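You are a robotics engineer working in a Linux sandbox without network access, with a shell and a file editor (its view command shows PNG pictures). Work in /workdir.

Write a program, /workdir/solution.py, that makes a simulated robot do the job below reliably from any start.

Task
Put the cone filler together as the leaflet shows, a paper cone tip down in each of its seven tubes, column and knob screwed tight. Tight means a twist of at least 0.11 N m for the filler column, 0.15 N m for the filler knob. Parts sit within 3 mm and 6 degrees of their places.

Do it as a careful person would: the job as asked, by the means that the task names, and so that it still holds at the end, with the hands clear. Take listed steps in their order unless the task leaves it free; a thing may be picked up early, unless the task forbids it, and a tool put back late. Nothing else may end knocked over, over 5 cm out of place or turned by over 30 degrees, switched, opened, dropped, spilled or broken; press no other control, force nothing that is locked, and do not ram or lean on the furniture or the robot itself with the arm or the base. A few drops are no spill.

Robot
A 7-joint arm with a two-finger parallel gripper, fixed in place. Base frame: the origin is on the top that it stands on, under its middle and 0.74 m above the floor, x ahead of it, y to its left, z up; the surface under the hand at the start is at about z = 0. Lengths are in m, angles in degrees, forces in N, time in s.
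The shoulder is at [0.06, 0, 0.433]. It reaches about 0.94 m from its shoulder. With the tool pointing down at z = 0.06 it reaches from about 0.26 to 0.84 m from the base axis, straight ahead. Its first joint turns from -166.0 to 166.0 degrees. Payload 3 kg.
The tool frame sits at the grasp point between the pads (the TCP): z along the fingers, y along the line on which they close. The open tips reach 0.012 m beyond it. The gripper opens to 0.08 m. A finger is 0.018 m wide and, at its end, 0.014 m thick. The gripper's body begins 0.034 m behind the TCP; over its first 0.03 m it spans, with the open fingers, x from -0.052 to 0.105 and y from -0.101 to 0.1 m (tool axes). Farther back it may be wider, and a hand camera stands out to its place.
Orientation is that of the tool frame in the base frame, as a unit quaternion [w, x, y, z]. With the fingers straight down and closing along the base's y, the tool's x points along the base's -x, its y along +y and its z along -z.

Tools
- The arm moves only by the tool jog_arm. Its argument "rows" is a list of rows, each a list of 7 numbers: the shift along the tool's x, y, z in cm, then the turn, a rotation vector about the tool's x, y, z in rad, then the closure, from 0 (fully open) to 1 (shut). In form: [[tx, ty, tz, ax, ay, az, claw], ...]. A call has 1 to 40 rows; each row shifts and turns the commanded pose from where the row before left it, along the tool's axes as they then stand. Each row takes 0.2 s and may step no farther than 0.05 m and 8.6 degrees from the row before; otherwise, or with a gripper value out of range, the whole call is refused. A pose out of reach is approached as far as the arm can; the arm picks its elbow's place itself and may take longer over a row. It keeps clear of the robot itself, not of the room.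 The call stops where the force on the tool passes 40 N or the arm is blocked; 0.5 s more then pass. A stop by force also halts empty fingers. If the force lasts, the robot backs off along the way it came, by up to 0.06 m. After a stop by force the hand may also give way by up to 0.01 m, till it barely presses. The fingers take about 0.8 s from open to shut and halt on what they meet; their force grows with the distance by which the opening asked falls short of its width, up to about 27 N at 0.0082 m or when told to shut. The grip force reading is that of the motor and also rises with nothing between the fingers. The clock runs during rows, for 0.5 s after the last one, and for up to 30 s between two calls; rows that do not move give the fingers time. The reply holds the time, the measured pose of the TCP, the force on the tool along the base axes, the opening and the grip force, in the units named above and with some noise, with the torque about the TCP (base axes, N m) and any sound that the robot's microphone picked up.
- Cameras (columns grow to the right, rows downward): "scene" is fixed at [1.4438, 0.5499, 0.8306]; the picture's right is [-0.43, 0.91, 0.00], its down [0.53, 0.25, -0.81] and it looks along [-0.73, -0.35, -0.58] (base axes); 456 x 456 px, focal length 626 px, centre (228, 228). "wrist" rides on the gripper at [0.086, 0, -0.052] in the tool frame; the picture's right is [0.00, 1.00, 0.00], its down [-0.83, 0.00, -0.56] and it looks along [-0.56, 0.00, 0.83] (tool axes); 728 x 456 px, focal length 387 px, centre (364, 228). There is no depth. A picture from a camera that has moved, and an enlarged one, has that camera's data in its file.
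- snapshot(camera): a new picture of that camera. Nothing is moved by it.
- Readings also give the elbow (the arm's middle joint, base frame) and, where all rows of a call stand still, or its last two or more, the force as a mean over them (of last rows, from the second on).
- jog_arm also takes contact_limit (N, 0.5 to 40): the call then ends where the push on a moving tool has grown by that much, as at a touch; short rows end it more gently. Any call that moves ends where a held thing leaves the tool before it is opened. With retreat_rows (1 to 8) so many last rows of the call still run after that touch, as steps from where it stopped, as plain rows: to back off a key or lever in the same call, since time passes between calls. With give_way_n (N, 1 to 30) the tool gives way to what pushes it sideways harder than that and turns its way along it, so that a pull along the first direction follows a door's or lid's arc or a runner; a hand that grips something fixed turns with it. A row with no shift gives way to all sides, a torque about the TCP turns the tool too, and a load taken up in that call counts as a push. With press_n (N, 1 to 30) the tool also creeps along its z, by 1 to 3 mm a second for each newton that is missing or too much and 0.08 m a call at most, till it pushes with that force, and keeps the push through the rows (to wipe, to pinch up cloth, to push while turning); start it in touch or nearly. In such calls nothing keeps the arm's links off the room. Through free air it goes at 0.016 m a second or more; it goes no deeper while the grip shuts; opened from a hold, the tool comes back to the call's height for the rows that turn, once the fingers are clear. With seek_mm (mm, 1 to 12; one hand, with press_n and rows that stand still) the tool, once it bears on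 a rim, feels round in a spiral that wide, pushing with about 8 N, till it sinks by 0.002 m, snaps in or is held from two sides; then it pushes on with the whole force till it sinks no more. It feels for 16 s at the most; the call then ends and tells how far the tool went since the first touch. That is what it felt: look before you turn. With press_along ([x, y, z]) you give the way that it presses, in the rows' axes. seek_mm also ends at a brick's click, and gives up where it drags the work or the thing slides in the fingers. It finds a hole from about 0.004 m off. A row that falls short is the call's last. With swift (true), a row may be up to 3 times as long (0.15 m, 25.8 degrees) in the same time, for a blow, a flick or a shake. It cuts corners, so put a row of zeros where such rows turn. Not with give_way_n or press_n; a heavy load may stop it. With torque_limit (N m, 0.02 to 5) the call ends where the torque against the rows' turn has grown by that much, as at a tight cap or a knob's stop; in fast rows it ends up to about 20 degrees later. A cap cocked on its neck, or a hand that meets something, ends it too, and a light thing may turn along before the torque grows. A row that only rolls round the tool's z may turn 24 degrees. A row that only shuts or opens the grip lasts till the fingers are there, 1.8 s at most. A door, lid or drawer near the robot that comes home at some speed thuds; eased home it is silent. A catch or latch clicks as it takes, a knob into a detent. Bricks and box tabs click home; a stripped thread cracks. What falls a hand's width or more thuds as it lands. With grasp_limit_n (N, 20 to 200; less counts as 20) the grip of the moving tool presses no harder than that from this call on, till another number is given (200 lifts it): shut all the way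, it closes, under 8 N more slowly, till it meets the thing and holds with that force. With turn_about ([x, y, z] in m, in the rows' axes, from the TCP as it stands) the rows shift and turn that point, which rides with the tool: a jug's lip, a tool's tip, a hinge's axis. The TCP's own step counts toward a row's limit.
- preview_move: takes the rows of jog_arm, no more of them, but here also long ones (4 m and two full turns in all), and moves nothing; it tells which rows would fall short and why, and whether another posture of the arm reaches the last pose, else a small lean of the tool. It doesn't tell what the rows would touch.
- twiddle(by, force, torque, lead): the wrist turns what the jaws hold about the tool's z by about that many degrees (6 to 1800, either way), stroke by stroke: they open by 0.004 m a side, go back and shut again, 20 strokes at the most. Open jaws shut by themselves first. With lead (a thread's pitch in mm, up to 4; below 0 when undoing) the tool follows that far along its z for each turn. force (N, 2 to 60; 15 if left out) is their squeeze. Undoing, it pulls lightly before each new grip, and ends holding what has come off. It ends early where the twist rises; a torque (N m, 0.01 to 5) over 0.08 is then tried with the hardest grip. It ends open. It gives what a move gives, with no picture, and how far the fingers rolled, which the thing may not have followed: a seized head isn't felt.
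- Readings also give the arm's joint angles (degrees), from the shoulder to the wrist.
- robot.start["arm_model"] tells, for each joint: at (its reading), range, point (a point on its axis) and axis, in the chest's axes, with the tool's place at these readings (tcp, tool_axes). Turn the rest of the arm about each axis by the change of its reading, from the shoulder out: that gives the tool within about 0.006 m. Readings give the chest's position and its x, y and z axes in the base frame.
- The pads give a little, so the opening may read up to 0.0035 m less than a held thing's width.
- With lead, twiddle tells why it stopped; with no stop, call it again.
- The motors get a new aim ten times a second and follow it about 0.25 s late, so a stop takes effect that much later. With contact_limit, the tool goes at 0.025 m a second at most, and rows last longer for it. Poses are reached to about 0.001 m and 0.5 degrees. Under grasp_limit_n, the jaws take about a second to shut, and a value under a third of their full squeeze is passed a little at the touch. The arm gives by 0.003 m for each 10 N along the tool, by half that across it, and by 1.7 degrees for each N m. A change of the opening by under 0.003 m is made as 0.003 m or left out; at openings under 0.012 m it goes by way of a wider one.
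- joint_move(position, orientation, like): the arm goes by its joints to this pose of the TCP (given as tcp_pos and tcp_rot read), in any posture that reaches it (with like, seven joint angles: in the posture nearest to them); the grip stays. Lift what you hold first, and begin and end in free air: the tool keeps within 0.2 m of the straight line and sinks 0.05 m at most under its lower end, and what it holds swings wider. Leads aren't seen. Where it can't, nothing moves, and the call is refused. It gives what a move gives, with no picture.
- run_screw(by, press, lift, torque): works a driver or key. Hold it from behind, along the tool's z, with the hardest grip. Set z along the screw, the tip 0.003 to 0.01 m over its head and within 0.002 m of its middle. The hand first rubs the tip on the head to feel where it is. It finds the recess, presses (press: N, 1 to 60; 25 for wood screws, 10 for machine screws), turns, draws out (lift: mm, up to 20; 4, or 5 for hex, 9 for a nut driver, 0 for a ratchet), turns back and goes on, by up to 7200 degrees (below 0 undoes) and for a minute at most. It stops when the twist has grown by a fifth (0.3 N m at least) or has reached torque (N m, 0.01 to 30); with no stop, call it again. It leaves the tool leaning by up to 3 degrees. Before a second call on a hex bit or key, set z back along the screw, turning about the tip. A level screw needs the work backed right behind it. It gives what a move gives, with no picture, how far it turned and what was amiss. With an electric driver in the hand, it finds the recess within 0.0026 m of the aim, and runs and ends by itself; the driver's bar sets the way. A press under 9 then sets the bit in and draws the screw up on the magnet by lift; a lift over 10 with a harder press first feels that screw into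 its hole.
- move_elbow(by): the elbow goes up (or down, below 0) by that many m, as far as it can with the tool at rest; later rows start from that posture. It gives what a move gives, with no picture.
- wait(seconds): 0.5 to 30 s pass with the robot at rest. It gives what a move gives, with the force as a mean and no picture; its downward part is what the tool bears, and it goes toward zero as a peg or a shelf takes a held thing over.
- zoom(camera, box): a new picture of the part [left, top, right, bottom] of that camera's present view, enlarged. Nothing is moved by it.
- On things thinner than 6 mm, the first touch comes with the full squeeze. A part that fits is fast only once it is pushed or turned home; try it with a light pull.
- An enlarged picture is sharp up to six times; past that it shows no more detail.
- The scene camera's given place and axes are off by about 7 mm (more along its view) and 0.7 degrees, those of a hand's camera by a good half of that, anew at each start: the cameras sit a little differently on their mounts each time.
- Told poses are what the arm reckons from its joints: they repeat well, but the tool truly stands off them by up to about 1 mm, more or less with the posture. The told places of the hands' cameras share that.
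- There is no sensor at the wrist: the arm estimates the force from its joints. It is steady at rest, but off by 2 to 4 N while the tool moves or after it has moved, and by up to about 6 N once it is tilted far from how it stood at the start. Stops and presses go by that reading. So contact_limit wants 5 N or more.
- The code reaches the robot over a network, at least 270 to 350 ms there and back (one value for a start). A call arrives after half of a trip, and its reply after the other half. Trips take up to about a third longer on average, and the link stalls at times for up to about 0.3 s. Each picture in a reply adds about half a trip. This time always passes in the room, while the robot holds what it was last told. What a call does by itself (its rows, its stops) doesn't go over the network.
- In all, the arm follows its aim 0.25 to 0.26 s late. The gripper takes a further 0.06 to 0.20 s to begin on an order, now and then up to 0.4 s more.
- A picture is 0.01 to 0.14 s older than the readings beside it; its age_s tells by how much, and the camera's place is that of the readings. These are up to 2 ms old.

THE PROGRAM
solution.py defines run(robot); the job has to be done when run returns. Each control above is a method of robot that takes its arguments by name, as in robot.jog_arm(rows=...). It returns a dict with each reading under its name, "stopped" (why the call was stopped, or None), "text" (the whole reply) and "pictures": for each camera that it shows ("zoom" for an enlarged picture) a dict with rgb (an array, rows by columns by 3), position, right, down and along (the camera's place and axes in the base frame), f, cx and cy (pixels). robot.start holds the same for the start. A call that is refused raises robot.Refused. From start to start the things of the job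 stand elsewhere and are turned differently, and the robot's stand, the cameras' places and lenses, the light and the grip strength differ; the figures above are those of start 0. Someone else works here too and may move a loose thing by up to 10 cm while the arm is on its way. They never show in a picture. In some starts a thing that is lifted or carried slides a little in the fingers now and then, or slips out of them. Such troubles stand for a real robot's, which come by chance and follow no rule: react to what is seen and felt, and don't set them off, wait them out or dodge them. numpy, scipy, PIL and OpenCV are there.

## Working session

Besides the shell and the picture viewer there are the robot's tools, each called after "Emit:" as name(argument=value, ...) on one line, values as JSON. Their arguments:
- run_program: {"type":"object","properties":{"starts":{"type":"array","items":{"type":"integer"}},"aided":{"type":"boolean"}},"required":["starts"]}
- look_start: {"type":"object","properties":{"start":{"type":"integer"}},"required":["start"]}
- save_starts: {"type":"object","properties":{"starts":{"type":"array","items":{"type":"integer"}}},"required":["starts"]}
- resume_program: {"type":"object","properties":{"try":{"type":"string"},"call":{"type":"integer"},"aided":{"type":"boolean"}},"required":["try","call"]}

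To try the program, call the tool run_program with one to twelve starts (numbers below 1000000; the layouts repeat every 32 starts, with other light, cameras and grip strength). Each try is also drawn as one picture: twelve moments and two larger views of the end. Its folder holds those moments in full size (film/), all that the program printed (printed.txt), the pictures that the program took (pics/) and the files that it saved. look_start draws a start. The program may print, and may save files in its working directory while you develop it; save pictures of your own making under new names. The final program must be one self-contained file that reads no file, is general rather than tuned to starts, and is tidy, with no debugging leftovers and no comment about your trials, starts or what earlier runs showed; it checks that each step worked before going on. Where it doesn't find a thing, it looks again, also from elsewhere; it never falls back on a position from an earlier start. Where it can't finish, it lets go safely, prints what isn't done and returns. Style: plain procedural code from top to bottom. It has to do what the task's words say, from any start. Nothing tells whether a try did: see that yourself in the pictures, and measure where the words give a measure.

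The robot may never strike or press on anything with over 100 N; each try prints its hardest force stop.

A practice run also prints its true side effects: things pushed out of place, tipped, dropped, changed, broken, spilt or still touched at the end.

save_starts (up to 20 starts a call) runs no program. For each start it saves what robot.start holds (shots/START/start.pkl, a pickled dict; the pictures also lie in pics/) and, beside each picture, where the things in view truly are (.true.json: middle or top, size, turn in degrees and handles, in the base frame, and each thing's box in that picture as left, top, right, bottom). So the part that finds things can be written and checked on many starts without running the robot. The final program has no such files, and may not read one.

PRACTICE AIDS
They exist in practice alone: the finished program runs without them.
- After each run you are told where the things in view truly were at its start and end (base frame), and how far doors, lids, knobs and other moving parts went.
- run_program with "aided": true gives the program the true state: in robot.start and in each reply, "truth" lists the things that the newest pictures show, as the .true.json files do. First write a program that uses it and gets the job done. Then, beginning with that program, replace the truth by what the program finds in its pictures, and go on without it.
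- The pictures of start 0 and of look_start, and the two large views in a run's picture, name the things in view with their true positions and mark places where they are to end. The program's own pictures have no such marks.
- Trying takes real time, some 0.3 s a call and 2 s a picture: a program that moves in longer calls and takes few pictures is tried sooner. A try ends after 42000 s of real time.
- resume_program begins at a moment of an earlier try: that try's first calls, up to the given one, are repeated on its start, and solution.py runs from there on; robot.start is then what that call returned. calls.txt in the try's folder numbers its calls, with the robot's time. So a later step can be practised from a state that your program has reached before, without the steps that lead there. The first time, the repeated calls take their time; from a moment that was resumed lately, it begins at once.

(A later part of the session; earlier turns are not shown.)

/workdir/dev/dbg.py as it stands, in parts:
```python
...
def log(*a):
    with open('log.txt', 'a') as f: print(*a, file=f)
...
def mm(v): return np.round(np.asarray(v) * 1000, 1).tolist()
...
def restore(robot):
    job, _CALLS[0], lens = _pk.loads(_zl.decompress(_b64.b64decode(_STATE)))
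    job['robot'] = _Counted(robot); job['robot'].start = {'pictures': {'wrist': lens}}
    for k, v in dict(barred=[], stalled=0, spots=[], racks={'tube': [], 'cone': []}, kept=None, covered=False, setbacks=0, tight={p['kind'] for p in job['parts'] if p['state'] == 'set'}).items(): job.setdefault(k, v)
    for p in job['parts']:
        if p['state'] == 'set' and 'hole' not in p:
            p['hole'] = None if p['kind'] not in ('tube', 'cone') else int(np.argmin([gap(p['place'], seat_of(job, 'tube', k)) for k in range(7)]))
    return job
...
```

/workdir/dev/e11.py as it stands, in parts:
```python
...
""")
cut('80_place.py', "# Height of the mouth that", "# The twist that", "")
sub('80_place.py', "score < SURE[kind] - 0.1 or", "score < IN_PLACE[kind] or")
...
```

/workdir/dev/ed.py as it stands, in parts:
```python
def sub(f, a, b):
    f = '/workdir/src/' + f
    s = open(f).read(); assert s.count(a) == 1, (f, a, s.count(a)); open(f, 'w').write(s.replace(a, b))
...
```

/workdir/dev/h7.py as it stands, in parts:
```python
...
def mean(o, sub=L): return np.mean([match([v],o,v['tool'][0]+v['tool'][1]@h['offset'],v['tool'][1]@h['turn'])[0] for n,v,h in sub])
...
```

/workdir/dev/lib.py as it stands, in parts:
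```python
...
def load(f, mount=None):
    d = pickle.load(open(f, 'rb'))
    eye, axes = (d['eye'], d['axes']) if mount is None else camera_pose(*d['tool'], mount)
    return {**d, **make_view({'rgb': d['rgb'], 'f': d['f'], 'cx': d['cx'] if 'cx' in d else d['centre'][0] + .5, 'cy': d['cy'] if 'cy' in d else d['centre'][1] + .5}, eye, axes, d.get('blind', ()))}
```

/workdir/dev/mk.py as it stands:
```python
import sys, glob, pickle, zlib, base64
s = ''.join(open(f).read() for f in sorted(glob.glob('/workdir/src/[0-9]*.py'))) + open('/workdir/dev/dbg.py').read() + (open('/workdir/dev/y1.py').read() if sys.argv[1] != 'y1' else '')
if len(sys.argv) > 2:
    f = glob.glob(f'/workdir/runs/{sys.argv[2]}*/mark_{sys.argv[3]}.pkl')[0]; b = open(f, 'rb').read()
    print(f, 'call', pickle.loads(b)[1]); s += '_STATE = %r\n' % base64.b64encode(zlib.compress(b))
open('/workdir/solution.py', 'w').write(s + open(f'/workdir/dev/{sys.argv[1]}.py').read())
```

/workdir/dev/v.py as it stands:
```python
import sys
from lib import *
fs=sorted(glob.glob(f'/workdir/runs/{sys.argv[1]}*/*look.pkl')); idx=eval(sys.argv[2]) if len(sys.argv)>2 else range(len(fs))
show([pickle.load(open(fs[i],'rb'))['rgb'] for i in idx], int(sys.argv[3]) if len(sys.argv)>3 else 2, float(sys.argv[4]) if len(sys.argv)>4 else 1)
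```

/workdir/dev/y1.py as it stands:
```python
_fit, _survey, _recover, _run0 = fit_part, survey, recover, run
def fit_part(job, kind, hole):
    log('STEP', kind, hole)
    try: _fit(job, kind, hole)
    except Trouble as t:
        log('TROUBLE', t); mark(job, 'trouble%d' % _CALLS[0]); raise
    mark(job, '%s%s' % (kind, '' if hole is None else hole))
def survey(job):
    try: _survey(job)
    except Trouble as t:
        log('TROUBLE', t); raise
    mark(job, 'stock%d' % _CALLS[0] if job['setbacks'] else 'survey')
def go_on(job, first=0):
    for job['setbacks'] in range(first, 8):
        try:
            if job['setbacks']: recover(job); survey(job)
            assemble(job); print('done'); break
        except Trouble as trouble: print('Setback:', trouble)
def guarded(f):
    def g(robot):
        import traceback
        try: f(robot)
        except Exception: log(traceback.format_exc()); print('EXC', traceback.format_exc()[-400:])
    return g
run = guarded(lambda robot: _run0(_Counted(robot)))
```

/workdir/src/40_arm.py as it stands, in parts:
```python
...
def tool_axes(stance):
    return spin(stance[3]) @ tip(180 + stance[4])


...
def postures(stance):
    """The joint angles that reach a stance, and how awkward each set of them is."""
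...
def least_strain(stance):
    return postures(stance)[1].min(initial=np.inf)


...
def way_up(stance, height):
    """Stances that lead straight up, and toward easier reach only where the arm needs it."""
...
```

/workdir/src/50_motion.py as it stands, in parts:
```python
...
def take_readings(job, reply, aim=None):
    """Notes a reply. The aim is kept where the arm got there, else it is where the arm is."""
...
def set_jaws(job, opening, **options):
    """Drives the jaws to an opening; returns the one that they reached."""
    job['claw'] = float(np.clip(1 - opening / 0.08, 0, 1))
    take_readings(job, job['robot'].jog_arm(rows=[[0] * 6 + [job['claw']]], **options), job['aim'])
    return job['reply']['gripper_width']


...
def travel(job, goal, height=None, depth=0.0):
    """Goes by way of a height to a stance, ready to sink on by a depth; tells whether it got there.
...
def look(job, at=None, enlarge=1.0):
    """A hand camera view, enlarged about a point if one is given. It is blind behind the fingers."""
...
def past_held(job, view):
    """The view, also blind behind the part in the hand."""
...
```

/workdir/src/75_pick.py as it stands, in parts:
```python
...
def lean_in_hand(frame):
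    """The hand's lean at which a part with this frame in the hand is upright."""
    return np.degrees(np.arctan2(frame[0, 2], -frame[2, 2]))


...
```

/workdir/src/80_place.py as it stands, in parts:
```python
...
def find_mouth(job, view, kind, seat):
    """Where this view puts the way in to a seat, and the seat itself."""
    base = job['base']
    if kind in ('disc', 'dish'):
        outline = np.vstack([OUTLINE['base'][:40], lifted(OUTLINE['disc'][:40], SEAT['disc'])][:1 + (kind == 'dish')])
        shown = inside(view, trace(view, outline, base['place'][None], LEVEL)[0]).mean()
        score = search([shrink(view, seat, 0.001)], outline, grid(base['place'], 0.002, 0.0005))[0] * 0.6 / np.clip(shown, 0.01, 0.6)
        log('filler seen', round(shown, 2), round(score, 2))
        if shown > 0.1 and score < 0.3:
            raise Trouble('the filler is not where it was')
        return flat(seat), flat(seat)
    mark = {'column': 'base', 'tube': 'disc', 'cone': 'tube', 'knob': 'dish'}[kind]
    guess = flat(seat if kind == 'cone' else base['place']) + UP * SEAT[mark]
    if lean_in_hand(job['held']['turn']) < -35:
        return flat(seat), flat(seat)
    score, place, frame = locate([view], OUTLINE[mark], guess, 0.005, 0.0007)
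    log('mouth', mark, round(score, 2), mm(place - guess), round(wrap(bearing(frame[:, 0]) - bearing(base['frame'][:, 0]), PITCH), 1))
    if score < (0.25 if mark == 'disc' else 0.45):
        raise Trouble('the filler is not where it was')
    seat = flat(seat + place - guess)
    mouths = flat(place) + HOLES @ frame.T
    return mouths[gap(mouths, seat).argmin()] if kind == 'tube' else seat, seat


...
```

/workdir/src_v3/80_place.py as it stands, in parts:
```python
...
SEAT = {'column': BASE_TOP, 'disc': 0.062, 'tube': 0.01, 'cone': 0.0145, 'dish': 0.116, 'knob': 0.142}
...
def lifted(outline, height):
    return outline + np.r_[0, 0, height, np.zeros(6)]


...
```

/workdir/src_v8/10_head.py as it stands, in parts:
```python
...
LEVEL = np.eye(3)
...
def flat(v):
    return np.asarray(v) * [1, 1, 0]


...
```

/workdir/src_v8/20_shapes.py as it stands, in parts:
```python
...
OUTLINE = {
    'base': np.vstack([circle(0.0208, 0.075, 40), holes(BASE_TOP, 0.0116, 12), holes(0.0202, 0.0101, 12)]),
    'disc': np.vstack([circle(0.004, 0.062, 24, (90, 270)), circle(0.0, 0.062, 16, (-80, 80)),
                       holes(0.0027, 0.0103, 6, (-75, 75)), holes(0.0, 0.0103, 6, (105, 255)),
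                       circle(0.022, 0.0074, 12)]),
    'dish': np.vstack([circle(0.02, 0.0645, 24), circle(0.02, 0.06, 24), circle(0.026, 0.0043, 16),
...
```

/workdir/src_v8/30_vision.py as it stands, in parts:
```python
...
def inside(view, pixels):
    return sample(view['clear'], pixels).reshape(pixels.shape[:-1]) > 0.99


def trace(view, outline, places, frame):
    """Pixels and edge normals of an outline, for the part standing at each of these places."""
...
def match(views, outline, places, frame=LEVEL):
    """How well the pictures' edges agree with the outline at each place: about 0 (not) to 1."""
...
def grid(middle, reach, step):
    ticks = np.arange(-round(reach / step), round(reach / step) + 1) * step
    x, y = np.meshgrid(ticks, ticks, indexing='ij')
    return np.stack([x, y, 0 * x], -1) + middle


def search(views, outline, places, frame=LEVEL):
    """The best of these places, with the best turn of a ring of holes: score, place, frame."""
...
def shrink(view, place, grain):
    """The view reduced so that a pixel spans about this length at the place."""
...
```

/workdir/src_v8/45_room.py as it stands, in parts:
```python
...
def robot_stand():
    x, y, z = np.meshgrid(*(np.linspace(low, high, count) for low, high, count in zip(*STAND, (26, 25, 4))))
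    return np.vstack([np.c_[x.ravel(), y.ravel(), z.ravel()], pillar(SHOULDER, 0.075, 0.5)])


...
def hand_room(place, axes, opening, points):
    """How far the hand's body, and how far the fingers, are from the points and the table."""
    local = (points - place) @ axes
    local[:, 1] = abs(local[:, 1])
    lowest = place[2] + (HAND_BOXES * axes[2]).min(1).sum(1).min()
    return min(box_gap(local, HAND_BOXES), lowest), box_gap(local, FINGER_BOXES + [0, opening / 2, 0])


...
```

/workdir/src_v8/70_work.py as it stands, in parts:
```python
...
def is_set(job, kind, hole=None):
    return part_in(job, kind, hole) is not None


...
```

View /workdir/runs/057_start141/film.png

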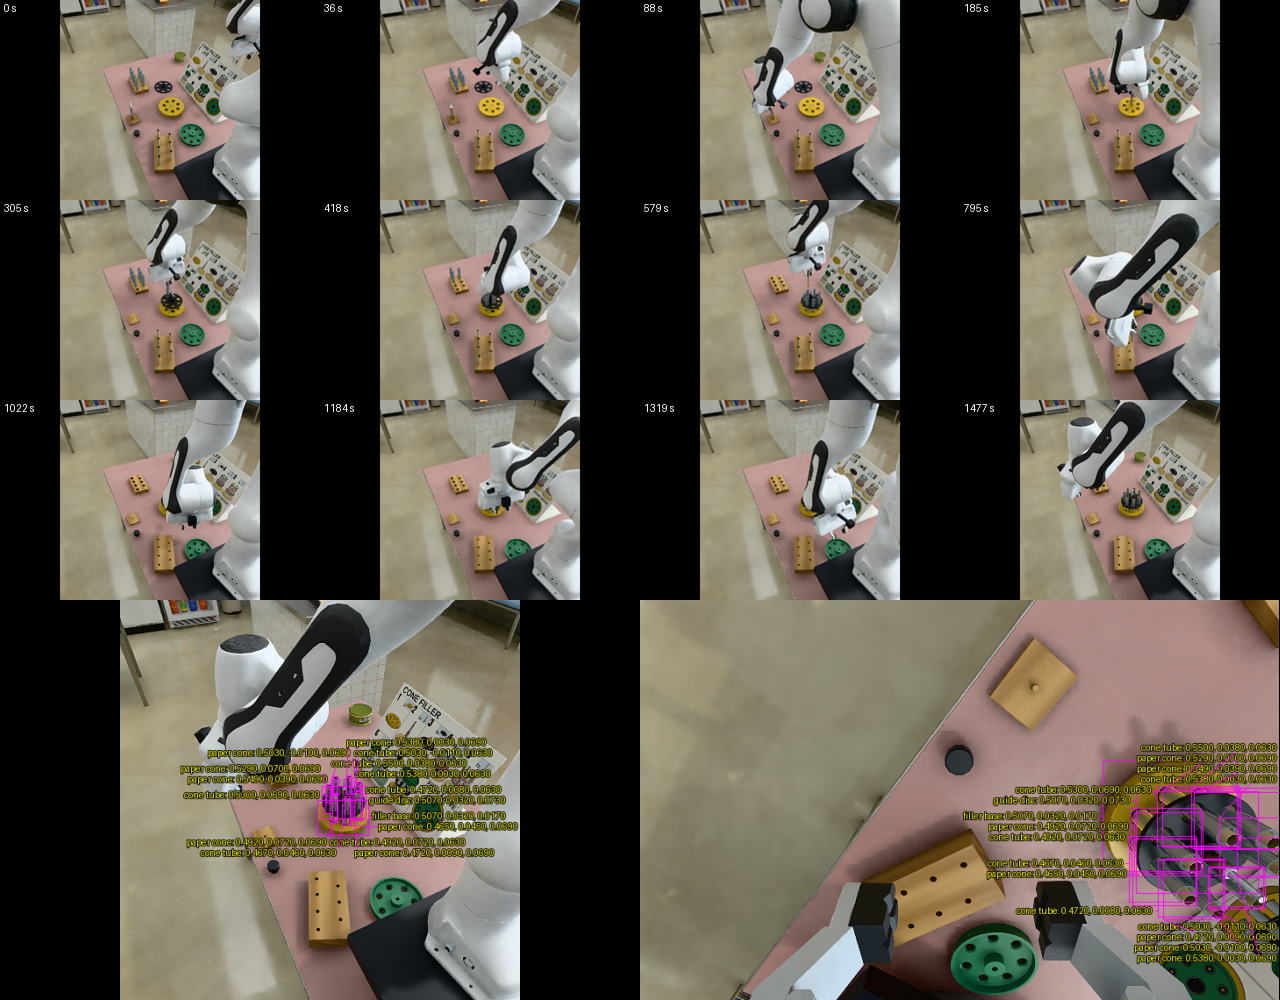

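```bash
cd /workdir && sed -n 786,850p runs/057_start141/log.txt | cut -c1-260; python3 - <<'E'
import pickle,glob,numpy as np
for f in sorted(glob.glob('/workdir/runs/057_start141/*look.pkl'))[-40:]:
    d=pickle.load(open(f,'rb')); t=d['truth']
    if not t: continue
    th=t['things'] if isinstance(t,dict) else t
    print(f[-12:], [(x['name'],x.get('centre')) for x in th if 'dish' in x['name']])
E
```

```text
  look 101
way 9.7 0.202 145.2
  #444 join t885 [445.4, 303.8, 201.4, -141.8, 9.8] q [22, 14, 14, 145, -15, 12, -169] F [-0.6, -0.1, 1.5] M [0.11, 0.09, -0.04] w 0.0451 0.1  
  look 102
stray knob 0.87 [416.1, 282.0, 12.5] False
MARK stock445 445 cpu 73
STEP dish None
grips [(30.2, [6.0, 35.0]), (37.0, [186.0, -7.0]), (37.4, [174.0, -14.0])]
  #446 jog_ t888 [445.5, 303.8, 201.6, -141.9, 9.8] q [22, 14, 14, 145, -15, 12, -169] F [-0.4, -0.2, 1.6] M [0.12, 0.12, -0.03] w 0.0451 0.0  
way 62.9 0.202 2.5
  #447 join t894 [247.3, 61.3, 200.1, 6.3, 34.8] q [68, -14, -60, 169, -9, 54, 15] F [3.1, -1.4, -0.4] M [0.23, 0.25, -0.08] w 0.0451 0.0  
  #448 join t896 [238.8, 59.2, 158.7, 6.4, 34.8] q [56, 3, -40, 169, 10, 44, 0] F [2.9, -1.8, 0.1] M [0.24, 0.13, -0.22] w 0.0451 0.0  
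  #449 join t897 [218.9, 52.2, 128.6, 6.4, 35.0] q [54, 11, -33, 170, 23, 37, -10] F [2.8, -0.7, 1.7] M [0.25, 0.17, 0.04] w 0.0451 0.0  
  REFUSED joint_move it found no way there; nothing moved
  #450 jog_ t899 [203.1, 46.6, 103.1, 6.3, 35.0] q [50, 19, -24, 170, 35, 32, -18] F [2.3, -1.3, 0.8] M [-0.03, 0.19, -0.09] w 0.0451 0.1 NOT 
way 53.1 0.2 2.5
  #451 join t901 [221.8, 53.1, 133.0, 6.4, 35.0] q [54, 10, -34, 170, 21, 38, -8] F [2.5, -2.4, -0.7] M [0.1, 0.31, -0.25] w 0.0451 0.0  
  #452 join t902 [241.0, 59.2, 162.9, 6.4, 35.0] q [66, 2, -50, 169, 9, 45, 0] F [2.4, -1.6, 0.3] M [0.15, 0.12, -0.26] w 0.0451 0.0  
  #453 join t904 [247.7, 61.6, 200.2, 6.4, 35.1] q [48, -9, -35, 169, -1, 54, 8] F [3.0, -1.8, -0.5] M [0.32, 0.15, -0.19] w 0.0451 0.1  
  #454 join t905 [238.2, 58.9, 158.4, 6.1, 35.1] q [50, 3, -34, 169, 10, 44, 0] F [2.1, -1.7, 1.6] M [0.26, 0.08, -0.33] w 0.0451 0.0  
  #455 join t906 [219.3, 52.4, 128.1, 6.1, 35.2] q [54, 11, -33, 170, 24, 37, -10] F [2.7, -2.1, -1.1] M [0.03, 0.27, -0.19] w 0.0451 0.0  
  REFUSED joint_move it found no way there; nothing moved
  #456 jog_ t908 [203.5, 46.7, 103.3, 5.9, 35.2] q [50, 19, -25, 170, 35, 32, -18] F [3.1, -1.8, 0.8] M [0.18, 0.15, -0.21] w 0.0451 0.2 NOT 
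way 147.9 0.2 5.1
  #457 join t910 [222.9, 53.2, 133.1, 6.1, 35.2] q [54, 10, -34, 170, 21, 38, -8] F [2.0, -0.4, -1.1] M [-0.08, 0.04, -0.08] w 0.0451 0.1  
  #458 join t912 [241.9, 59.4, 193.9, 6.0, 35.2] q [61, -10, -50, 170, -4, 52, 11] F [1.9, -1.6, -1.0] M [0.03, 0.31, -0.31] w 0.0451 0.0  
  #459 join t914 [459.5, 130.8, 200.2, -263.7, 14.0] q [72, 12, -50, 150, -9, 26, -64] F [-1.6, -0.5, 1.2] M [0.15, -0.14, -0.04] w 0.0451 0.0  
  REFUSED joint_move it found no way there; nothing moved
  #460 join t917 [386.8, 107.6, 199.8, -212.4, 1.9] q [88, -8, -78, 166, -31, 17, -107] F [1.1, -1.4, 1.4] M [0.36, 0.14, 0.02] w 0.0451 0.1  
  REFUSED joint_move it found no way there; nothing moved
  #461 join t919 [351.2, 96.0, 199.7, -186.7, -3.9] q [85, -22, -81, 167, -48, 29, -124] F [0.6, 0.1, -0.2] M [0.15, -0.06, -0.11] w 0.0451 0.1  
  REFUSED joint_move it found no way there; nothing moved
  #462 join t920 [332.6, 89.6, 199.8, -173.8, -6.9] q [83, -30, -82, 168, -54, 37, -133] F [0.9, -0.4, 1.3] M [0.36, -0.19, -0.11] w 0.0451 0.1  
  REFUSED joint_move it found no way there; nothing moved
  REFUSED joint_move it found no way there; nothing moved
  #463 jog_ t922 [323.1, 86.3, 185.4, -174.0, -6.9] q [84, -20, -82, 170, -46, 28, -138] F [1.9, 0.0, 1.4] M [0.08, 0.17, -0.06] w 0.0451 0.0  
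  REFUSED joint_move it found no way there; nothing moved
  #464 jog_ t927 [304.2, 79.9, 155.6, -174.0, -6.9] q [-76, -5, 105, 174, 36, 14, -193] F [1.2, -0.8, 1.2] M [0.29, 0.3, -0.01] w 0.0451 0.0  
way 152.9 0.245 21.4
  #465 join t932 [400.7, 112.2, 245.4, -173.8, -6.8] q [30, -8, -13, 159, -1, 36, -168] F [-0.9, -1.2, 0.1] M [0.16, -0.06, -0.13] w 0.0451 0.0  
  REFUSED joint_move it found no way there; nothing moved
  #466 join t934 [400.9, 112.2, 245.4, -173.8, -6.8] q [55, -10, -39, 159, -8, 36, -163] F [-1.2, -1.9, 0.8] M [0.33, -0.3, -0.04] w 0.0451 0.0  
  REFUSED joint_move it found no way there; nothing moved
  #467 join t936 [342.6, 92.7, 245.1, -173.8, -7.1] q [64, -28, -56, 168, -34, 42, -145] F [0.2, -1.2, 1.0] M [0.1, -0.03, 0.0] w 0.0451 0.0  
  REFUSED joint_move it found no way there; nothing moved
  #468 join t938 [333.2, 89.7, 215.3, -173.9, -7.1] q [74, -27, -70, 169, -44, 37, -139] F [0.0, 0.0, 0.2] M [-0.05, 0.04, 0.1] w 0.0451 0.1  
  REFUSED joint_move it found no way there; nothing moved
  REFUSED joint_move it found no way there; nothing moved
  #469 jog_ t940 [323.8, 86.8, 185.4, -173.9, -7.1] q [83, -18, -79, 170, -42, 27, -141] F [-0.4, -1.3, 1.1] M [0.12, -0.11, -0.22] w 0.0451 0.1  
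  REFUSED joint_move it found no way there; nothing moved
  REFUSED joint_move it found no way there; nothing moved
  #470 jog_ t945 [304.9, 79.9, 155.5, -173.9, -7.1] q [-77, -6, 106, 174, 35, 14, -192] F [1.1, -0.6, 1.3] M [0.2, 0.14, -0.09] w 0.0451 0.1  
way 106.4 0.2 23.5
  #471 join t947 [333.2, 89.9, 200.6, -173.9, -7.1] q [-34, -16, 61, 170, 35, 29, -192] F [0.2, -0.8, 0.3] M [0.15, 0.06, -0.13] w 0.0451 0.0  
  #472 join t949 [304.3, 80.1, 155.8, -185.7, -13.9] q [-42, 2, 58, 172, 11, 21, -168] F [1.2, -1.5, 0.4] M [0.11, 0.13, 0.01] w 0.0451 0.2  
  REFUSED joint_move it found no way there; nothing moved
  #473 jog_ t952 [276.5, 70.7, 126.2, -185.8, -13.9] q [21, 8, 2, 174, 32, 12, -184] F [0.6, -0.5, 0.7] M [0.15, 0.01, 0.01] w 0.0451 0.2  
way 103.0 0.2 23.5
  #474 join t954 [305.2, 80.6, 156.6, -185.7, -14.0] q [23, 1, -4, 171, 16, 21, -172] F [-0.7, -1.2, 1.1] M [0.13, -0.19, -0.06] w 0.0451 0.1  
  #475 join t956 [323.8, 86.7, 186.2, -185.7, -13.8] q [-21, -6, 41, 169, 20, 30, -174] F [-0.2, -0.3, -0.9] M [-0.11, 0.04, 0.01] w 0.0451 0.1  
  #476 join t958 [304.5, 80.5, 156.4, -185.7, -14.2] q [-39, 2, 56, 172, 12, 21, -169] F [1.8, 0.0, 0.1] M [0.24, 0.28, -0.21] w 0.0451 0.0  
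  REFUSED joint_move it found no way there; nothing moved
  #477 jog_ t960 [275.9, 71.1, 127.0, -185.8, -13.9] q [22, 8, 2, 174, 32, 13, -184] F [0.8, -1.2, -0.9] M [0.18, -0.05, -0.08] w 0.0451 0.0  
way 100.6 0.2 26.3
  #478 join t962 [305.1, 80.2, 156.9, -185.7, -14.0] q [23, 1, -4, 171, 16, 21, -171] F [-0.8, -0.7, -0.1] M [0.04, 0.08, -0.13] w 0.0451 0.1  
099_look.pkl []
100_look.pkl []
101_look.pkl []
102_look.pkl []
103_look.pkl []
104_look.pkl []
105_look.pkl []
106_look.pkl []
107_look.pkl []
108_look.pkl []
109_look.pkl []
110_look.pkl []
111_look.pkl []
112_look.pkl []
113_look.pkl []
114_look.pkl []
115_look.pkl []
116_look.pkl []
117_look.pkl []
118_look.pkl []
119_look.pkl []
120_look.pkl []
121_look.pkl []
122_look.pkl []
123_look.pkl []
124_look.pkl []
125_look.pkl []
126_look.pkl []
127_look.pkl []
128_look.pkl []
129_look.pkl []
130_look.pkl []
131_look.pkl []
132_look.pkl []
133_look.pkl []
134_look.pkl []
135_look.pkl []
136_look.pkl []
137_look.pkl []
138_look.pkl []
```

```bash
cd /workdir && cat > dev/l1.py <<'E'
import glob,re,sys,collections,numpy as np
d=collections.defaultdict(list)
for f in sorted(sum([glob.glob(f'/workdir/runs/{r}*/log.txt') for r in sys.argv[1:]],[])):
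    lean=0
    for l in open(f):
        m=re.match(r'  #\d+ \w+ t\d+ \[(.*?)\]',l)
        if m: lean=float(m.group(1).split(',')[4])
        m=re.match(r'mouth (\w+) ([-\d.]+) (\[.*?\])',l)
        if m: d[m.group(1),int(round(lean/7)*7)].append((float(m.group(2)),np.linalg.norm(eval(m.group(3))[:2])))
for k in sorted(d):
    a=np.array(d[k]); print(k,len(a),'score min %.2f p10 %.2f med %.2f'%(a[:,0].min(),np.percentile(a[:,0],10),np.median(a[:,0])),'off med %.1f max %.1f'%(np.median(a[:,1]),a[:,1].max()))
E
python3 dev/l1.py 057; echo; python3 dev/l1.py 056; cd dev; python3 v.py 057_start37 "[79,91,108,128,129,130]" 3 0.8; grep -n -A2 -E "look (127|128|129|130)$" ../runs/057_start37/log.txt | cut -c1-200
```

```text
974:  look 127
975-SEATED cone 0.98 [-0.1, 1.8, -0.2] -11.7
976-MARK cone5 526 cpu 104
--
985:  look 128
986-sight cone 0.78 [1.8, 3.3, 0.0] [556.4, 215.0, 2.9]
987-  #532 jog_ t1063 [587.8, 303.7, 57.4, 70.4, 30.0] q [34, 58, 0, 84, -20, 64, -23] F [-1.6, 1.1, 0.8] M [-0.15, -0.13, 0.05] w 0.0229 0.0  
988:  look 129
989-sight cone 0.78 [-0.7, -2.1, 0.0] [555.7, 212.9, 2.9]
990-  #534 jog_ t1067 [587.3, 302.3, 17.2, 70.4, 30.0] q [34, 64, 0, 80, -20, 62, -23] F [-0.2, 1.9, 1.8] M [-0.13, -0.17, 0.09] w 0.0229 0.1  
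--
1000:  look 130
1001-  true paper cone [-0.3, -0.2, 0.0] tilt 0 
1002-held cone 1 score 0.48 moved [-0.4, 0.1, 0.2] turned [-0.1 -0.3  0.3] offset [74.6, 0.1, 59.8] Traceback (most recent call last):
  File "/workdir/dev/l1.py", line 7, in <module>
    if m: lean=float(m.group(1).split(',')[4])
                     ~~~~~~~~~~~~~~~~~~~~~^^^
IndexError: list index out of range
Traceback (most recent call last):
  File "/workdir/dev/l1.py", line 7, in <module>
    if m: lean=float(m.group(1).split(',')[4])
                     ~~~~~~~~~~~~~~~~~~~~~^^^
IndexError: list index out of range
```

View /workdir/tmp/m.png

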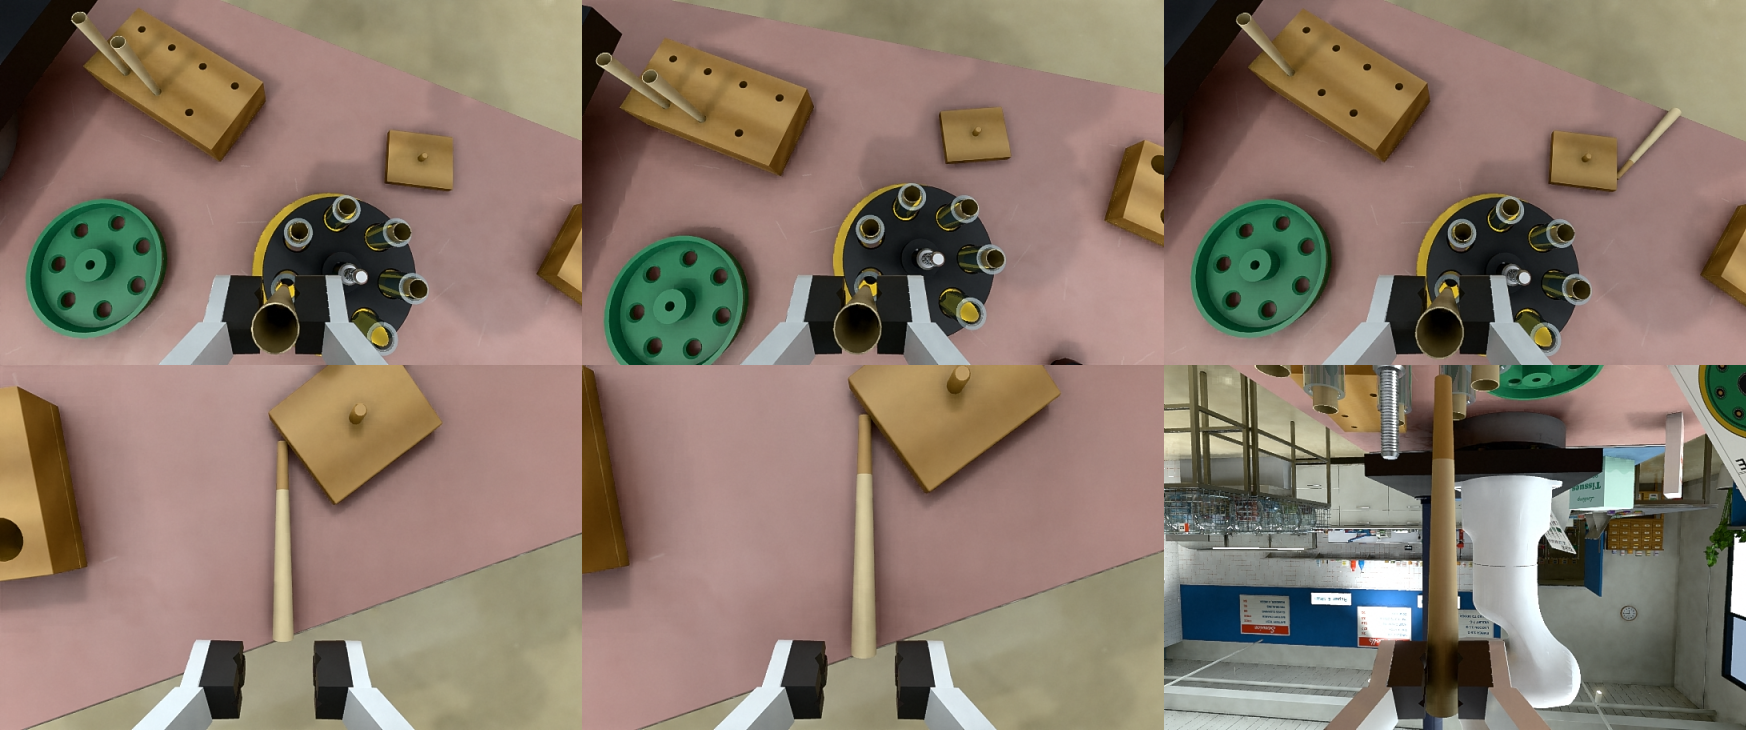

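```bash
cd /workdir && sed -i "s/if m: lean=/if m and 'LOST' not in l: lean=/" dev/l1.py && python3 dev/l1.py 057; echo; python3 dev/l1.py 056; grep -h "filler seen" runs/05[67]*/log.txt | sort -k4 -n | head -8;  grep -h "filler seen" runs/05[67]*/log.txt | sort -k3 -n | head -3; cat dev/lib.py
```

```text
('base', 0) 24 score min 0.91 p10 0.91 med 0.94 off med 0.2 max 0.4
('disc', -7) 6 score min 0.68 p10 0.69 med 0.74 off med 0.5 max 1.4
('disc', 7) 2 score min 0.69 p10 0.69 med 0.71 off med 0.9 max 0.9
('disc', 14) 86 score min 0.46 p10 0.57 med 0.75 off med 0.4 max 1.2
('disc', 21) 31 score min 0.43 p10 0.48 med 0.61 off med 0.7 max 1.1
('disc', 28) 17 score min 0.41 p10 0.49 med 0.54 off med 0.9 max 1.2
('disc', 35) 10 score min 0.49 p10 0.50 med 0.55 off med 0.8 max 1.5
('disc', 42) 10 score min 0.46 p10 0.46 med 0.78 off med 1.0 max 1.2
('disc', 49) 8 score min 0.37 p10 0.40 med 0.49 off med 0.8 max 1.4
('dish', 0) 10 score min 0.60 p10 0.60 med 0.64 off med 0.5 max 1.3
('dish', 7) 1 score min 0.68 p10 0.68 med 0.68 off med 0.6 max 0.6
('tube', 0) 16 score min 0.66 p10 0.70 med 0.77 off med 1.0 max 2.4
('tube', 7) 4 score min 0.66 p10 0.66 med 0.69 off med 1.0 max 1.3
('tube', 14) 10 score min 0.63 p10 0.64 med 0.69 off med 0.7 max 1.0
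('tube', 21) 14 score min 0.70 p10 0.72 med 0.75 off med 0.8 max 1.2
('tube', 28) 7 score min 0.76 p10 0.79 med 0.84 off med 1.1 max 1.5
('tube', 35) 17 score min 0.87 p10 0.88 med 0.91 off med 1.1 max 1.7
('tube', 42) 9 score min 0.69 p10 0.81 med 0.85 off med 0.9 max 2.9
('tube', 49) 10 score min 0.38 p10 0.40 med 0.48 off med 3.0 max 4.2

('base', 0) 22 score min 0.91 p10 0.91 med 0.94 off med 0.2 max 0.4
('disc', 7) 1 score min 0.70 p10 0.70 med 0.70 off med 0.7 max 0.7
('disc', 14) 90 score min 0.54 p10 0.64 med 0.76 off med 0.5 max 1.9
('disc', 21) 42 score min 0.51 p10 0.55 med 0.65 off med 0.7 max 1.6
('disc', 28) 24 score min 0.41 p10 0.50 med 0.53 off med 0.6 max 1.4
('disc', 35) 4 score min 0.50 p10 0.50 med 0.51 off med 0.6 max 0.9
('dish', 0) 11 score min 0.59 p10 0.59 med 0.63 off med 0.4 max 1.1
('tube', 0) 27 score min 0.69 p10 0.73 med 0.78 off med 0.6 max 1.1
('tube', 7) 13 score min 0.66 p10 0.67 med 0.72 off med 0.6 max 1.0
('tube', 14) 10 score min 0.66 p10 0.67 med 0.71 off med 0.6 max 0.8
('tube', 21) 13 score min 0.64 p10 0.64 med 0.74 off med 0.7 max 1.4
('tube', 28) 4 score min 0.66 p10 0.68 med 0.79 off med 1.0 max 1.5
('tube', 35) 8 score min 0.87 p10 0.88 med 0.90 off med 0.9 max 1.3
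('tube', 42) 2 score min 0.88 p10 0.88 med 0.89 off med 0.7 max 0.9
('tube', 49) 1 score min 0.74 p10 0.74 med 0.74 off med 0.9 max 0.9
filler seen 0.0 0.0
filler seen 0.0 0.0
filler seen 0.0 0.0
filler seen 0.0 0.0
filler seen 0.0 0.0
filler seen 0.0 0.0
filler seen 0.0 0.0
filler seen 0.0 0.0
filler seen 0.0 0.0
filler seen 0.0 0.0
filler seen 0.0 0.0
import glob, pickle, json, time, sys
from PIL import Image
def log(*a): pass
def mm(v): return np.round(np.asarray(v) * 1000, 1).tolist()
for f in sorted(glob.glob('/workdir/src/[0-9]*.py')): exec(compile(open(f).read(), f, 'exec'))
def overlay(view, items, sc=1):
    im = cv2.resize(view['rgb'], None, fx=sc, fy=sc, interpolation=cv2.INTER_CUBIC)
    for o, p, F in items:
        for u in trace(view, o, np.array(p)[None], F)[0][0]:
            if abs(u).max() < 5000: cv2.circle(im, (int((u[0] + .5) * sc), int((u[1] + .5) * sc)), 1, (0, 255, 255), -1)
    return im
def show(ims, cols=2, sc=1, name='m'):
    if sc != 1: ims = [cv2.resize(i, None, fx=sc, fy=sc, interpolation=cv2.INTER_AREA) for i in ims]
    w = max(i.shape[1] for i in ims); h = max(i.shape[0] for i in ims)
    M = Image.new('RGB', (w * cols, h * ((len(ims) + cols - 1) // cols)))
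    for k, i in enumerate(ims): M.paste(Image.fromarray(i), (w * (k % cols), h * (k // cols)))
    M.save(f'/workdir/tmp/{name}.png')
def truth(i, name):
    return [t for t in json.load(open(f'/workdir/shots/{i % 32}/pics/000_scene.true.json'))['things'] if t['name'] == name]
def load(f, mount=None):
    d = pickle.load(open(f, 'rb'))
    eye, axes = (d['eye'], d['axes']) if mount is None else camera_pose(*d['tool'], mount)
    return {**d, **make_view({'rgb': d['rgb'], 'f': d['f'], 'cx': d['cx'] if 'cx' in d else d['centre'][0] + .5, 'cy': d['cy'] if 'cy' in d else d['centre'][1] + .5}, eye, axes, d.get('blind', ()))}
```

```bash
cd /workdir && cp -r src src_v9 && cd dev && cat > /tmp/e.py <<'E'
import sys; sys.path.insert(0,'/workdir/dev')
from ed import *
sub('80_place.py','''    """Where this view puts the way in to a seat, and the seat itself."""
    base = job['base']
    if kind in ('disc', 'dish'):
        outline = np.vstack([OUTLINE['base'][:40], lifted(OUTLINE['disc'][:40], SEAT['disc'])][:1 + (kind == 'dish')])
''','''    """Where this view puts the way in to a seat, and the seat itself. If that is hidden, the filler's rims are checked."""
    base, lean = job['base'], lean_in_hand(job['held']['turn'])
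    if kind in ('disc', 'dish') or lean < -35 or (kind == 'cone' and lean > 45):
        outline = np.vstack([OUTLINE['base'][:40], lifted(OUTLINE['disc'][:40], SEAT['disc'])][:1 + is_set(job, 'disc')])
''')
sub('80_place.py','''    if lean_in_hand(job['held']['turn']) < -35:
        return flat(seat), flat(seat)
''','')
E
python3 /tmp/e.py && cat > l2.py <<'E'
from lib import *
import re
for run in sorted(glob.glob('/workdir/runs/057*')):
    lean=0; look_=None
    for l in open(run+'/log.txt'):
        m=re.match(r'  #\d+ \w+ t\d+ \[(.*?)\]',l)
        if m and 'LOST' not in l: lean=float(m.group(1).split(',')[4])
        m=re.match(r'  look (\d+)',l)
        if m: look_=int(m.group(1))
        if l.startswith('held cone') and abs(lean)>45:
            v=load(run+'/%03d_look.pkl'%look_); parts=v['parts']; base=[p for p in parts if p['kind']=='base'][0]; held=[p for p in parts if p['state']=='held'][0]
            job={'held':held,'base':base,'parts':parts}; v=past_held(job,v)
            outline = np.vstack([OUTLINE['base'][:40], lifted(OUTLINE['disc'][:40], SEAT['disc'])])
            out=[]
            for d in ([0,0,0],[0.008,0,0],[0,0.008,0],[0.03,0.03,0]):
                p=base['place']+d
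                shown = inside(v, trace(v, outline, p[None], LEVEL)[0]).mean()
                out.append(round(search([shrink(v, p, 0.001)], outline, grid(p, 0.002, 0.0005))[0] * 0.6 / np.clip(shown, 0.01, 0.6),2))
            print(run[-9:],look_,lean,round(shown,2),np.array(out))
E
python3 l2.py
```

```text
_start143 87 49.0 0.56 [0.58 0.26 0.4  0.16]
7_start34 84 49.4 0.84 [0.63 0.27 0.37 0.04]
7_start34 88 49.1 0.8 [0.66 0.22 0.46 0.03]
7_start37 79 49.1 0.78 [0.64 0.38 0.34 0.1 ]
7_start37 91 48.7 0.8 [0.59 0.41 0.31 0.11]
7_start37 92 48.3 1.0 [0.66 0.34 0.36 0.2 ]
7_start37 108 49.1 0.75 [0.62 0.41 0.35 0.12]
7_start37 122 48.8 0.76 [0.63 0.4  0.33 0.1 ]
7_start37 130 -58.4 0.0 [0. 0. 0. 0.]
7_start47 85 49.2 0.65 [0.58 0.21 0.45 0.11]
7_start47 97 48.7 0.61 [0.58 0.23 0.45 0.12]
7_start47 101 48.7 0.56 [0.62 0.21 0.34 0.13]
```

```bash
cd /workdir/dev && cat > l3.py <<'E'
from lib import *
import re
for s in ([.2001,.046,.0985,6,35],[.2031,.0466,.1031,6,35],[.2189,.0522,.1286,6,35],[.2388,.0592,.1587,6,35],[.2001,.046,.0285,6,35],[.2001,.046,.054,6,35],[.2001,.046,.064,6,35]):
    q,st=postures(np.array(s)); print(s, st.min().round(1), q[st.argmin()].round())
print(np.array(way_up(np.array([.2001,.046,.0285,6,35]),0.0985)).round(3))
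out=[]
for run in sorted(glob.glob('/workdir/runs/057*')):
    prev=None; first=True
    for l in open(run+'/log.txt'):
        m=re.match(r'  #\d+ (\w+) t\d+ \[(.*?)\] q (\[.*?\])',l)
        if m: prev=np.array(eval(m.group(2)))*[.001,.001,.001,1,1]; q=eval(m.group(3))
        if l.startswith('STEP'): first=True
        if l.startswith('sight') and first:
            first=False; out.append((round(least_strain(prev),1),l.split()[1],run[-6:],prev.round(3).tolist(),q))
out.sort(reverse=True)
for o in out[:14]: print(*o)
print(np.percentile([o[0] for o in out],[50,75,90,95]))
E
python3 l3.py
```

```text
[0.2001, 0.046, 0.0985, 6, 35] 3.6 [ 79.  29. -44. 168.  57.  43. -33.]
[0.2031, 0.0466, 0.1031, 6, 35] 3.7 [ 83.  30. -47. 167.  57.  45. -33.]
[0.2189, 0.0522, 0.1286, 6, 35] 3.8 [ 92.  25. -60. 168.  48.  48. -27.]
[0.2388, 0.0592, 0.1587, 6, 35] 3.3 [102.  19. -77. 167.  35.  51. -18.]
[0.2001, 0.046, 0.0285, 6, 35] 0.8 [ 17.  37.   3. 164.  24.  15. -12.]
[0.2001, 0.046, 0.054, 6, 35] 1.4 [ 34.  31.  -7. 165.  42.  23. -24.]
[0.2001, 0.046, 0.064, 6, 35] 1.8 [ 43.  30. -14. 165.  47.  27. -27.]
[[2.0e-01 4.6e-02 2.8e-02 6.0e+00 3.5e+01]
 [2.0e-01 4.6e-02 5.8e-02 6.0e+00 3.5e+01]
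 [2.0e-01 4.6e-02 8.8e-02 6.0e+00 3.5e+01]
 [2.0e-01 4.6e-02 9.8e-02 6.0e+00 3.5e+01]]
2.2 disc tart70 [0.213, -0.061, 0.093, 2.2, 35.1] [-39, 20, 15, 167, -39, 32, 15]
1.9 tube tart99 [0.174, -0.098, 0.176, -16.9, 49.2] [-18, 3, -12, 168, -11, 58, -3]
1.6 dish tart37 [0.264, -0.021, 0.098, -5.8, 28.1] [-6, 17, 0, 167, 0, 24, 0]
1.5 dish art141 [0.291, 0.023, 0.098, -6.2, 20.8] [7, 17, 0, 167, 17, 17, -4]
1.4 cone art164 [0.092, 0.285, 0.168, 71.7, 13.9] [60, 1, 23, 167, 5, 26, 7]
1.2 dish art143 [0.264, -0.055, 0.098, -2.9, 28.1] [-6, 17, -6, 166, -6, 24, -3]
1.1 cone tart34 [0.274, -0.152, 0.168, -35.4, 21.1] [-35, 1, -1, 166, 0, 34, 0]
1.1 cone art139 [0.211, -0.303, 0.168, -99.5, 0.2] [-70, 5, 6, 166, -3, 9, 38]
1.0 dish tart47 [0.267, -0.058, 0.098, -15.4, 28.1] [-15, 18, 0, 166, 1, 25, -1]
1.0 cone tart37 [0.278, 0.15, 0.168, 34.7, 21.0] [54, 1, -19, 166, 1, 34, 0]
1.0 cone art141 [0.206, 0.252, 0.168, 60.1, 14.1] [57, 1, 3, 166, 0, 27, 0]
0.9 dish tart47 [0.271, -0.05, 0.098, -13.2, 27.9] [-14, 18, 0, 166, -1, 25, 1]
0.8 tube tart70 [0.228, -0.276, 0.176, -238.7, -6.8] [-52, 2, -6, 165, 1, 20, -180]
0.8 disc tart99 [0.235, 0.086, 0.093, 2.1, 35.0] [4, 21, 14, 165, 9, 29, 7]
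[0.1   0.2   0.5   0.895]
```

```bash
cd /workdir && cat dev/x19.py | head -30; cat > dev/x20.py <<'E'
def run(robot):
    job = restore(robot)
    take_readings(job, robot.wait(seconds=0.5))
    set_jaws(job, 0.045)
    travel(job, np.array([0.26, 0.065, 0.16, 6, 35]))
    def prev(s):
        start, A = job['aim']; B = tool_axes(s)
        row = [*(A.T @ (s[:3] - start) * 100), *Rotation.from_matrix(A.T @ B).as_rotvec(), job['claw']]
        r = robot.preview_move(rows=[list(map(float, row))])
        q, st = postures(s)
        print(s.round(3).tolist(), st.min(initial=99).round(1), r['text'][:330].replace('\n', ' | '))
    for s in ([.2001,.046,.0985,6,35],[.2001,.046,.08,6,35],[.2001,.046,.064,6,35],[.2001,.046,.0285,6,35],[.18,.04,.0285,6,35],[.18,.04,.06,6,35],[.21,.05,.13,6,35],[.22,.055,.16,6,35],[.2001,.046,.0285,6,21]):
        prev(np.array(s, float))
E
python3 dev/mk.py x20 057_start141 stock445
```

```text
@guarded
def run(robot):
    job = restore(robot); job['setbacks'] = 1
    recover(job); survey(job); assemble(job)
/workdir/runs/057_start141/mark_stock445.pkl call 445
```

Emit:
resume_program(try="057_start141", call=445)

```text
start 141: the program ran to its end; ended at 900 s after 15 calls; force stops 0; side effects: none; picture: runs/058_start141/film.png
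truly, at the start (base frame, m): filler base middle [0.507, 0.032, 0.017], turned 21.0 degrees; guide disc middle [0.701, -0.01, 0.011], turned 113.0 degrees; cone tube middle [0.852, 0.16, 0.059], turned 178.0 degrees; paper cone middle [0.322, 0.203, 0.061], turned 157.0 degrees; cone tube middle [0.81, 0.162, 0.059], turned 178.0 degrees; paper cone middle [0.284, 0.219, 0.061], turned 157.0 degrees; cone tube middle [0.768, 0.163, 0.059], turned 178.0 degrees; paper cone middle [0.245, 0.236, 0.061], turned 157.0 degrees; cone tube middle [0.726, 0.165, 0.059], turned 178.0 degrees; paper cone middle [0.206, 0.252, 0.061], turned 157.0 degrees; cone tube middle [0.829, 0.111, 0.059], turned 178.0 degrees; paper cone middle [0.283, 0.165, 0.061], turned 157.0 degrees; cone tube middle [0.787, 0.112, 0.059], turned 178.0 degrees; paper cone middle [0.244, 0.181, 0.061], turned 157.0 degrees; cone tube middle [0.745, 0.114, 0.059], turned 178.0 degrees; paper cone middle [0.206, 0.198, 0.061], turned 157.0 degrees
truly, at the end (base frame, m): filler base middle [0.507, 0.032, 0.017], turned 21.0 degrees; guide disc middle [0.507, 0.032, 0.073], turned 72.0 degrees; paper cone middle [0.529, 0.07, 0.069], turned 136.0 degrees; cone tube middle [0.492, 0.072, 0.063], turned 176.0 degrees; paper cone middle [0.492, 0.072, 0.069], turned -173.0 degrees; paper cone middle [0.465, 0.045, 0.069], turned 104.0 degrees; cone tube middle [0.467, 0.046, 0.063], turned -16.0 degrees; cone tube middle [0.53, 0.069, 0.063], turned -110.0 degrees; filling dish middle [0.2, 0.049, 0.013], turned 158.0 degrees; filler knob middle [0.416, 0.282, 0.013], turned 83.0 degrees; cone rack middle [0.254, 0.204, 0.02], turned 157.0 degrees; peg block middle [0.522, 0.268, 0.011], turned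 -179.0 degrees; leaflet middle [0.51, -0.225, 0.133], turned 179.0 degrees
[0.2, 0.046, 0.098, 6.0, 35.0] 3.6 would fall short: row 1 (row 1: the arm would meet the robot's body; short by 0.006 m and 0.0 degrees; no clear posture reaches the last pose from here; it does with the tool turned by [-10.0, 10.0, 6.0] degrees about the base axes)
[0.2, 0.046, 0.08, 6.0, 35.0] 2.5 would fall short: row 1 (row 1: the arm would meet the robot's body; short by 0.011 m and 0.0 degrees; no clear posture reaches the last pose from here; it does with the tool turned by [-10.0, 10.0, 6.0] degrees about the base axes)
[0.2, 0.046, 0.064, 6.0, 35.0] 1.8 would fall short: row 1 (row 1: the arm would meet the robot's body; short by 0.014 m and 0.0 degrees; no clear posture reaches the last pose from here; it does with the tool turned by [-10.0, 10.0, 6.0] degrees about the base axes)
[0.2, 0.046, 0.028, 6.0, 35.0] 0.8 would fall short: row 1 (row 1: the arm would meet the robot's body; short by 0.017 m and 0.0 degrees; no clear posture reaches the last pose from here; it does with the tool turned by [-12.0, -1.0, 9.0] degrees about the base axes)
[0.18, 0.04, 0.028, 6.0, 35.0] 1.5 would fall short: row 1 (row 1: the arm would meet the robot's body; short by 0.054 m and 0.0 degrees; no clear posture reaches the last pose from here; it does with the tool turned by [-2.0, 15.0, 0.0] degrees about the base axes)
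[0.18, 0.04, 0.06, 6.0, 35.0] 2.6 would fall short: row 1 (row 1: the arm would meet the robot's body; short by 0.042 m and 0.0 degrees; no clear posture reaches the last pose from here; it does with the tool turned by [-19.0, 19.0, 12.0] degrees about the base axes)
[0.21, 0.05, 0.13, 6.0, 35.0] 5.0 every row is in reach
[0.22, 0.055, 0.16, 6.0, 35.0] 5.6 every row is in reach
[0.2, 0.046, 0.028, 6.0, 21.0] 2.6 would fall short: row 1 (row 1: the arm would meet the robot's body; short by 0.055 m and 6.0 degrees; no clear posture reaches the last pose from here; it does with the tool turned by [-22.0, 19.0, 8.0] degrees about the base axes)
```

```bash
cd /workdir && cat > dev/x20.py <<'E'
def run(robot):
    job = restore(robot)
    take_readings(job, robot.wait(seconds=0.5))
    set_jaws(job, 0.045)
    travel(job, np.array([0.3, 0.05, 0.1, 0, 35]))
    pts = robot_stand()
    def ok(s):
        start, A = job['aim']; B = tool_axes(s)
        row = [*(A.T @ (s[:3] - start) * 100), *Rotation.from_matrix(A.T @ B).as_rotvec(), job['claw']]
        t = robot.preview_move(rows=[list(map(float, row))])['text']
        return 'every row is in reach' in t, t
    for y, z, h, lean in [(0.04, z, 0, lean) for lean in (21, 28, 35, 42, 49) for z in (0.024, 0.094)] + [(0.04, 0.024, 25, 35), (0.04, 0.024, -25, 35), (0.04, 0.024, 25, 42), (-0.08, 0.024, 0, 35), (0.12, 0.024, 0, 35), (0.12, 0.024, 0, 42), (-0.1, 0.106, -15, 49), (-0.1, 0.176, -15, 49)]:
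        lo, hi, why = 0.12, 0.28, ''
        for _ in range(6):
            m = (lo + hi) / 2; good, t = ok(np.array([m, y, z, h, lean]))
            if good: hi = m
            else: lo, why = m, t[31:75]
        s = np.array([hi, y, z, h, lean])
        print(s.round(3).tolist(), 'room', mm(hand_room(s[:3], tool_axes(s), 0.045, pts)[0]), 'strain', round(least_strain(s), 1), why)
E
python3 dev/mk.py x20 057_start141 stock445
```

```text
/workdir/runs/057_start141/mark_stock445.pkl call 445
```

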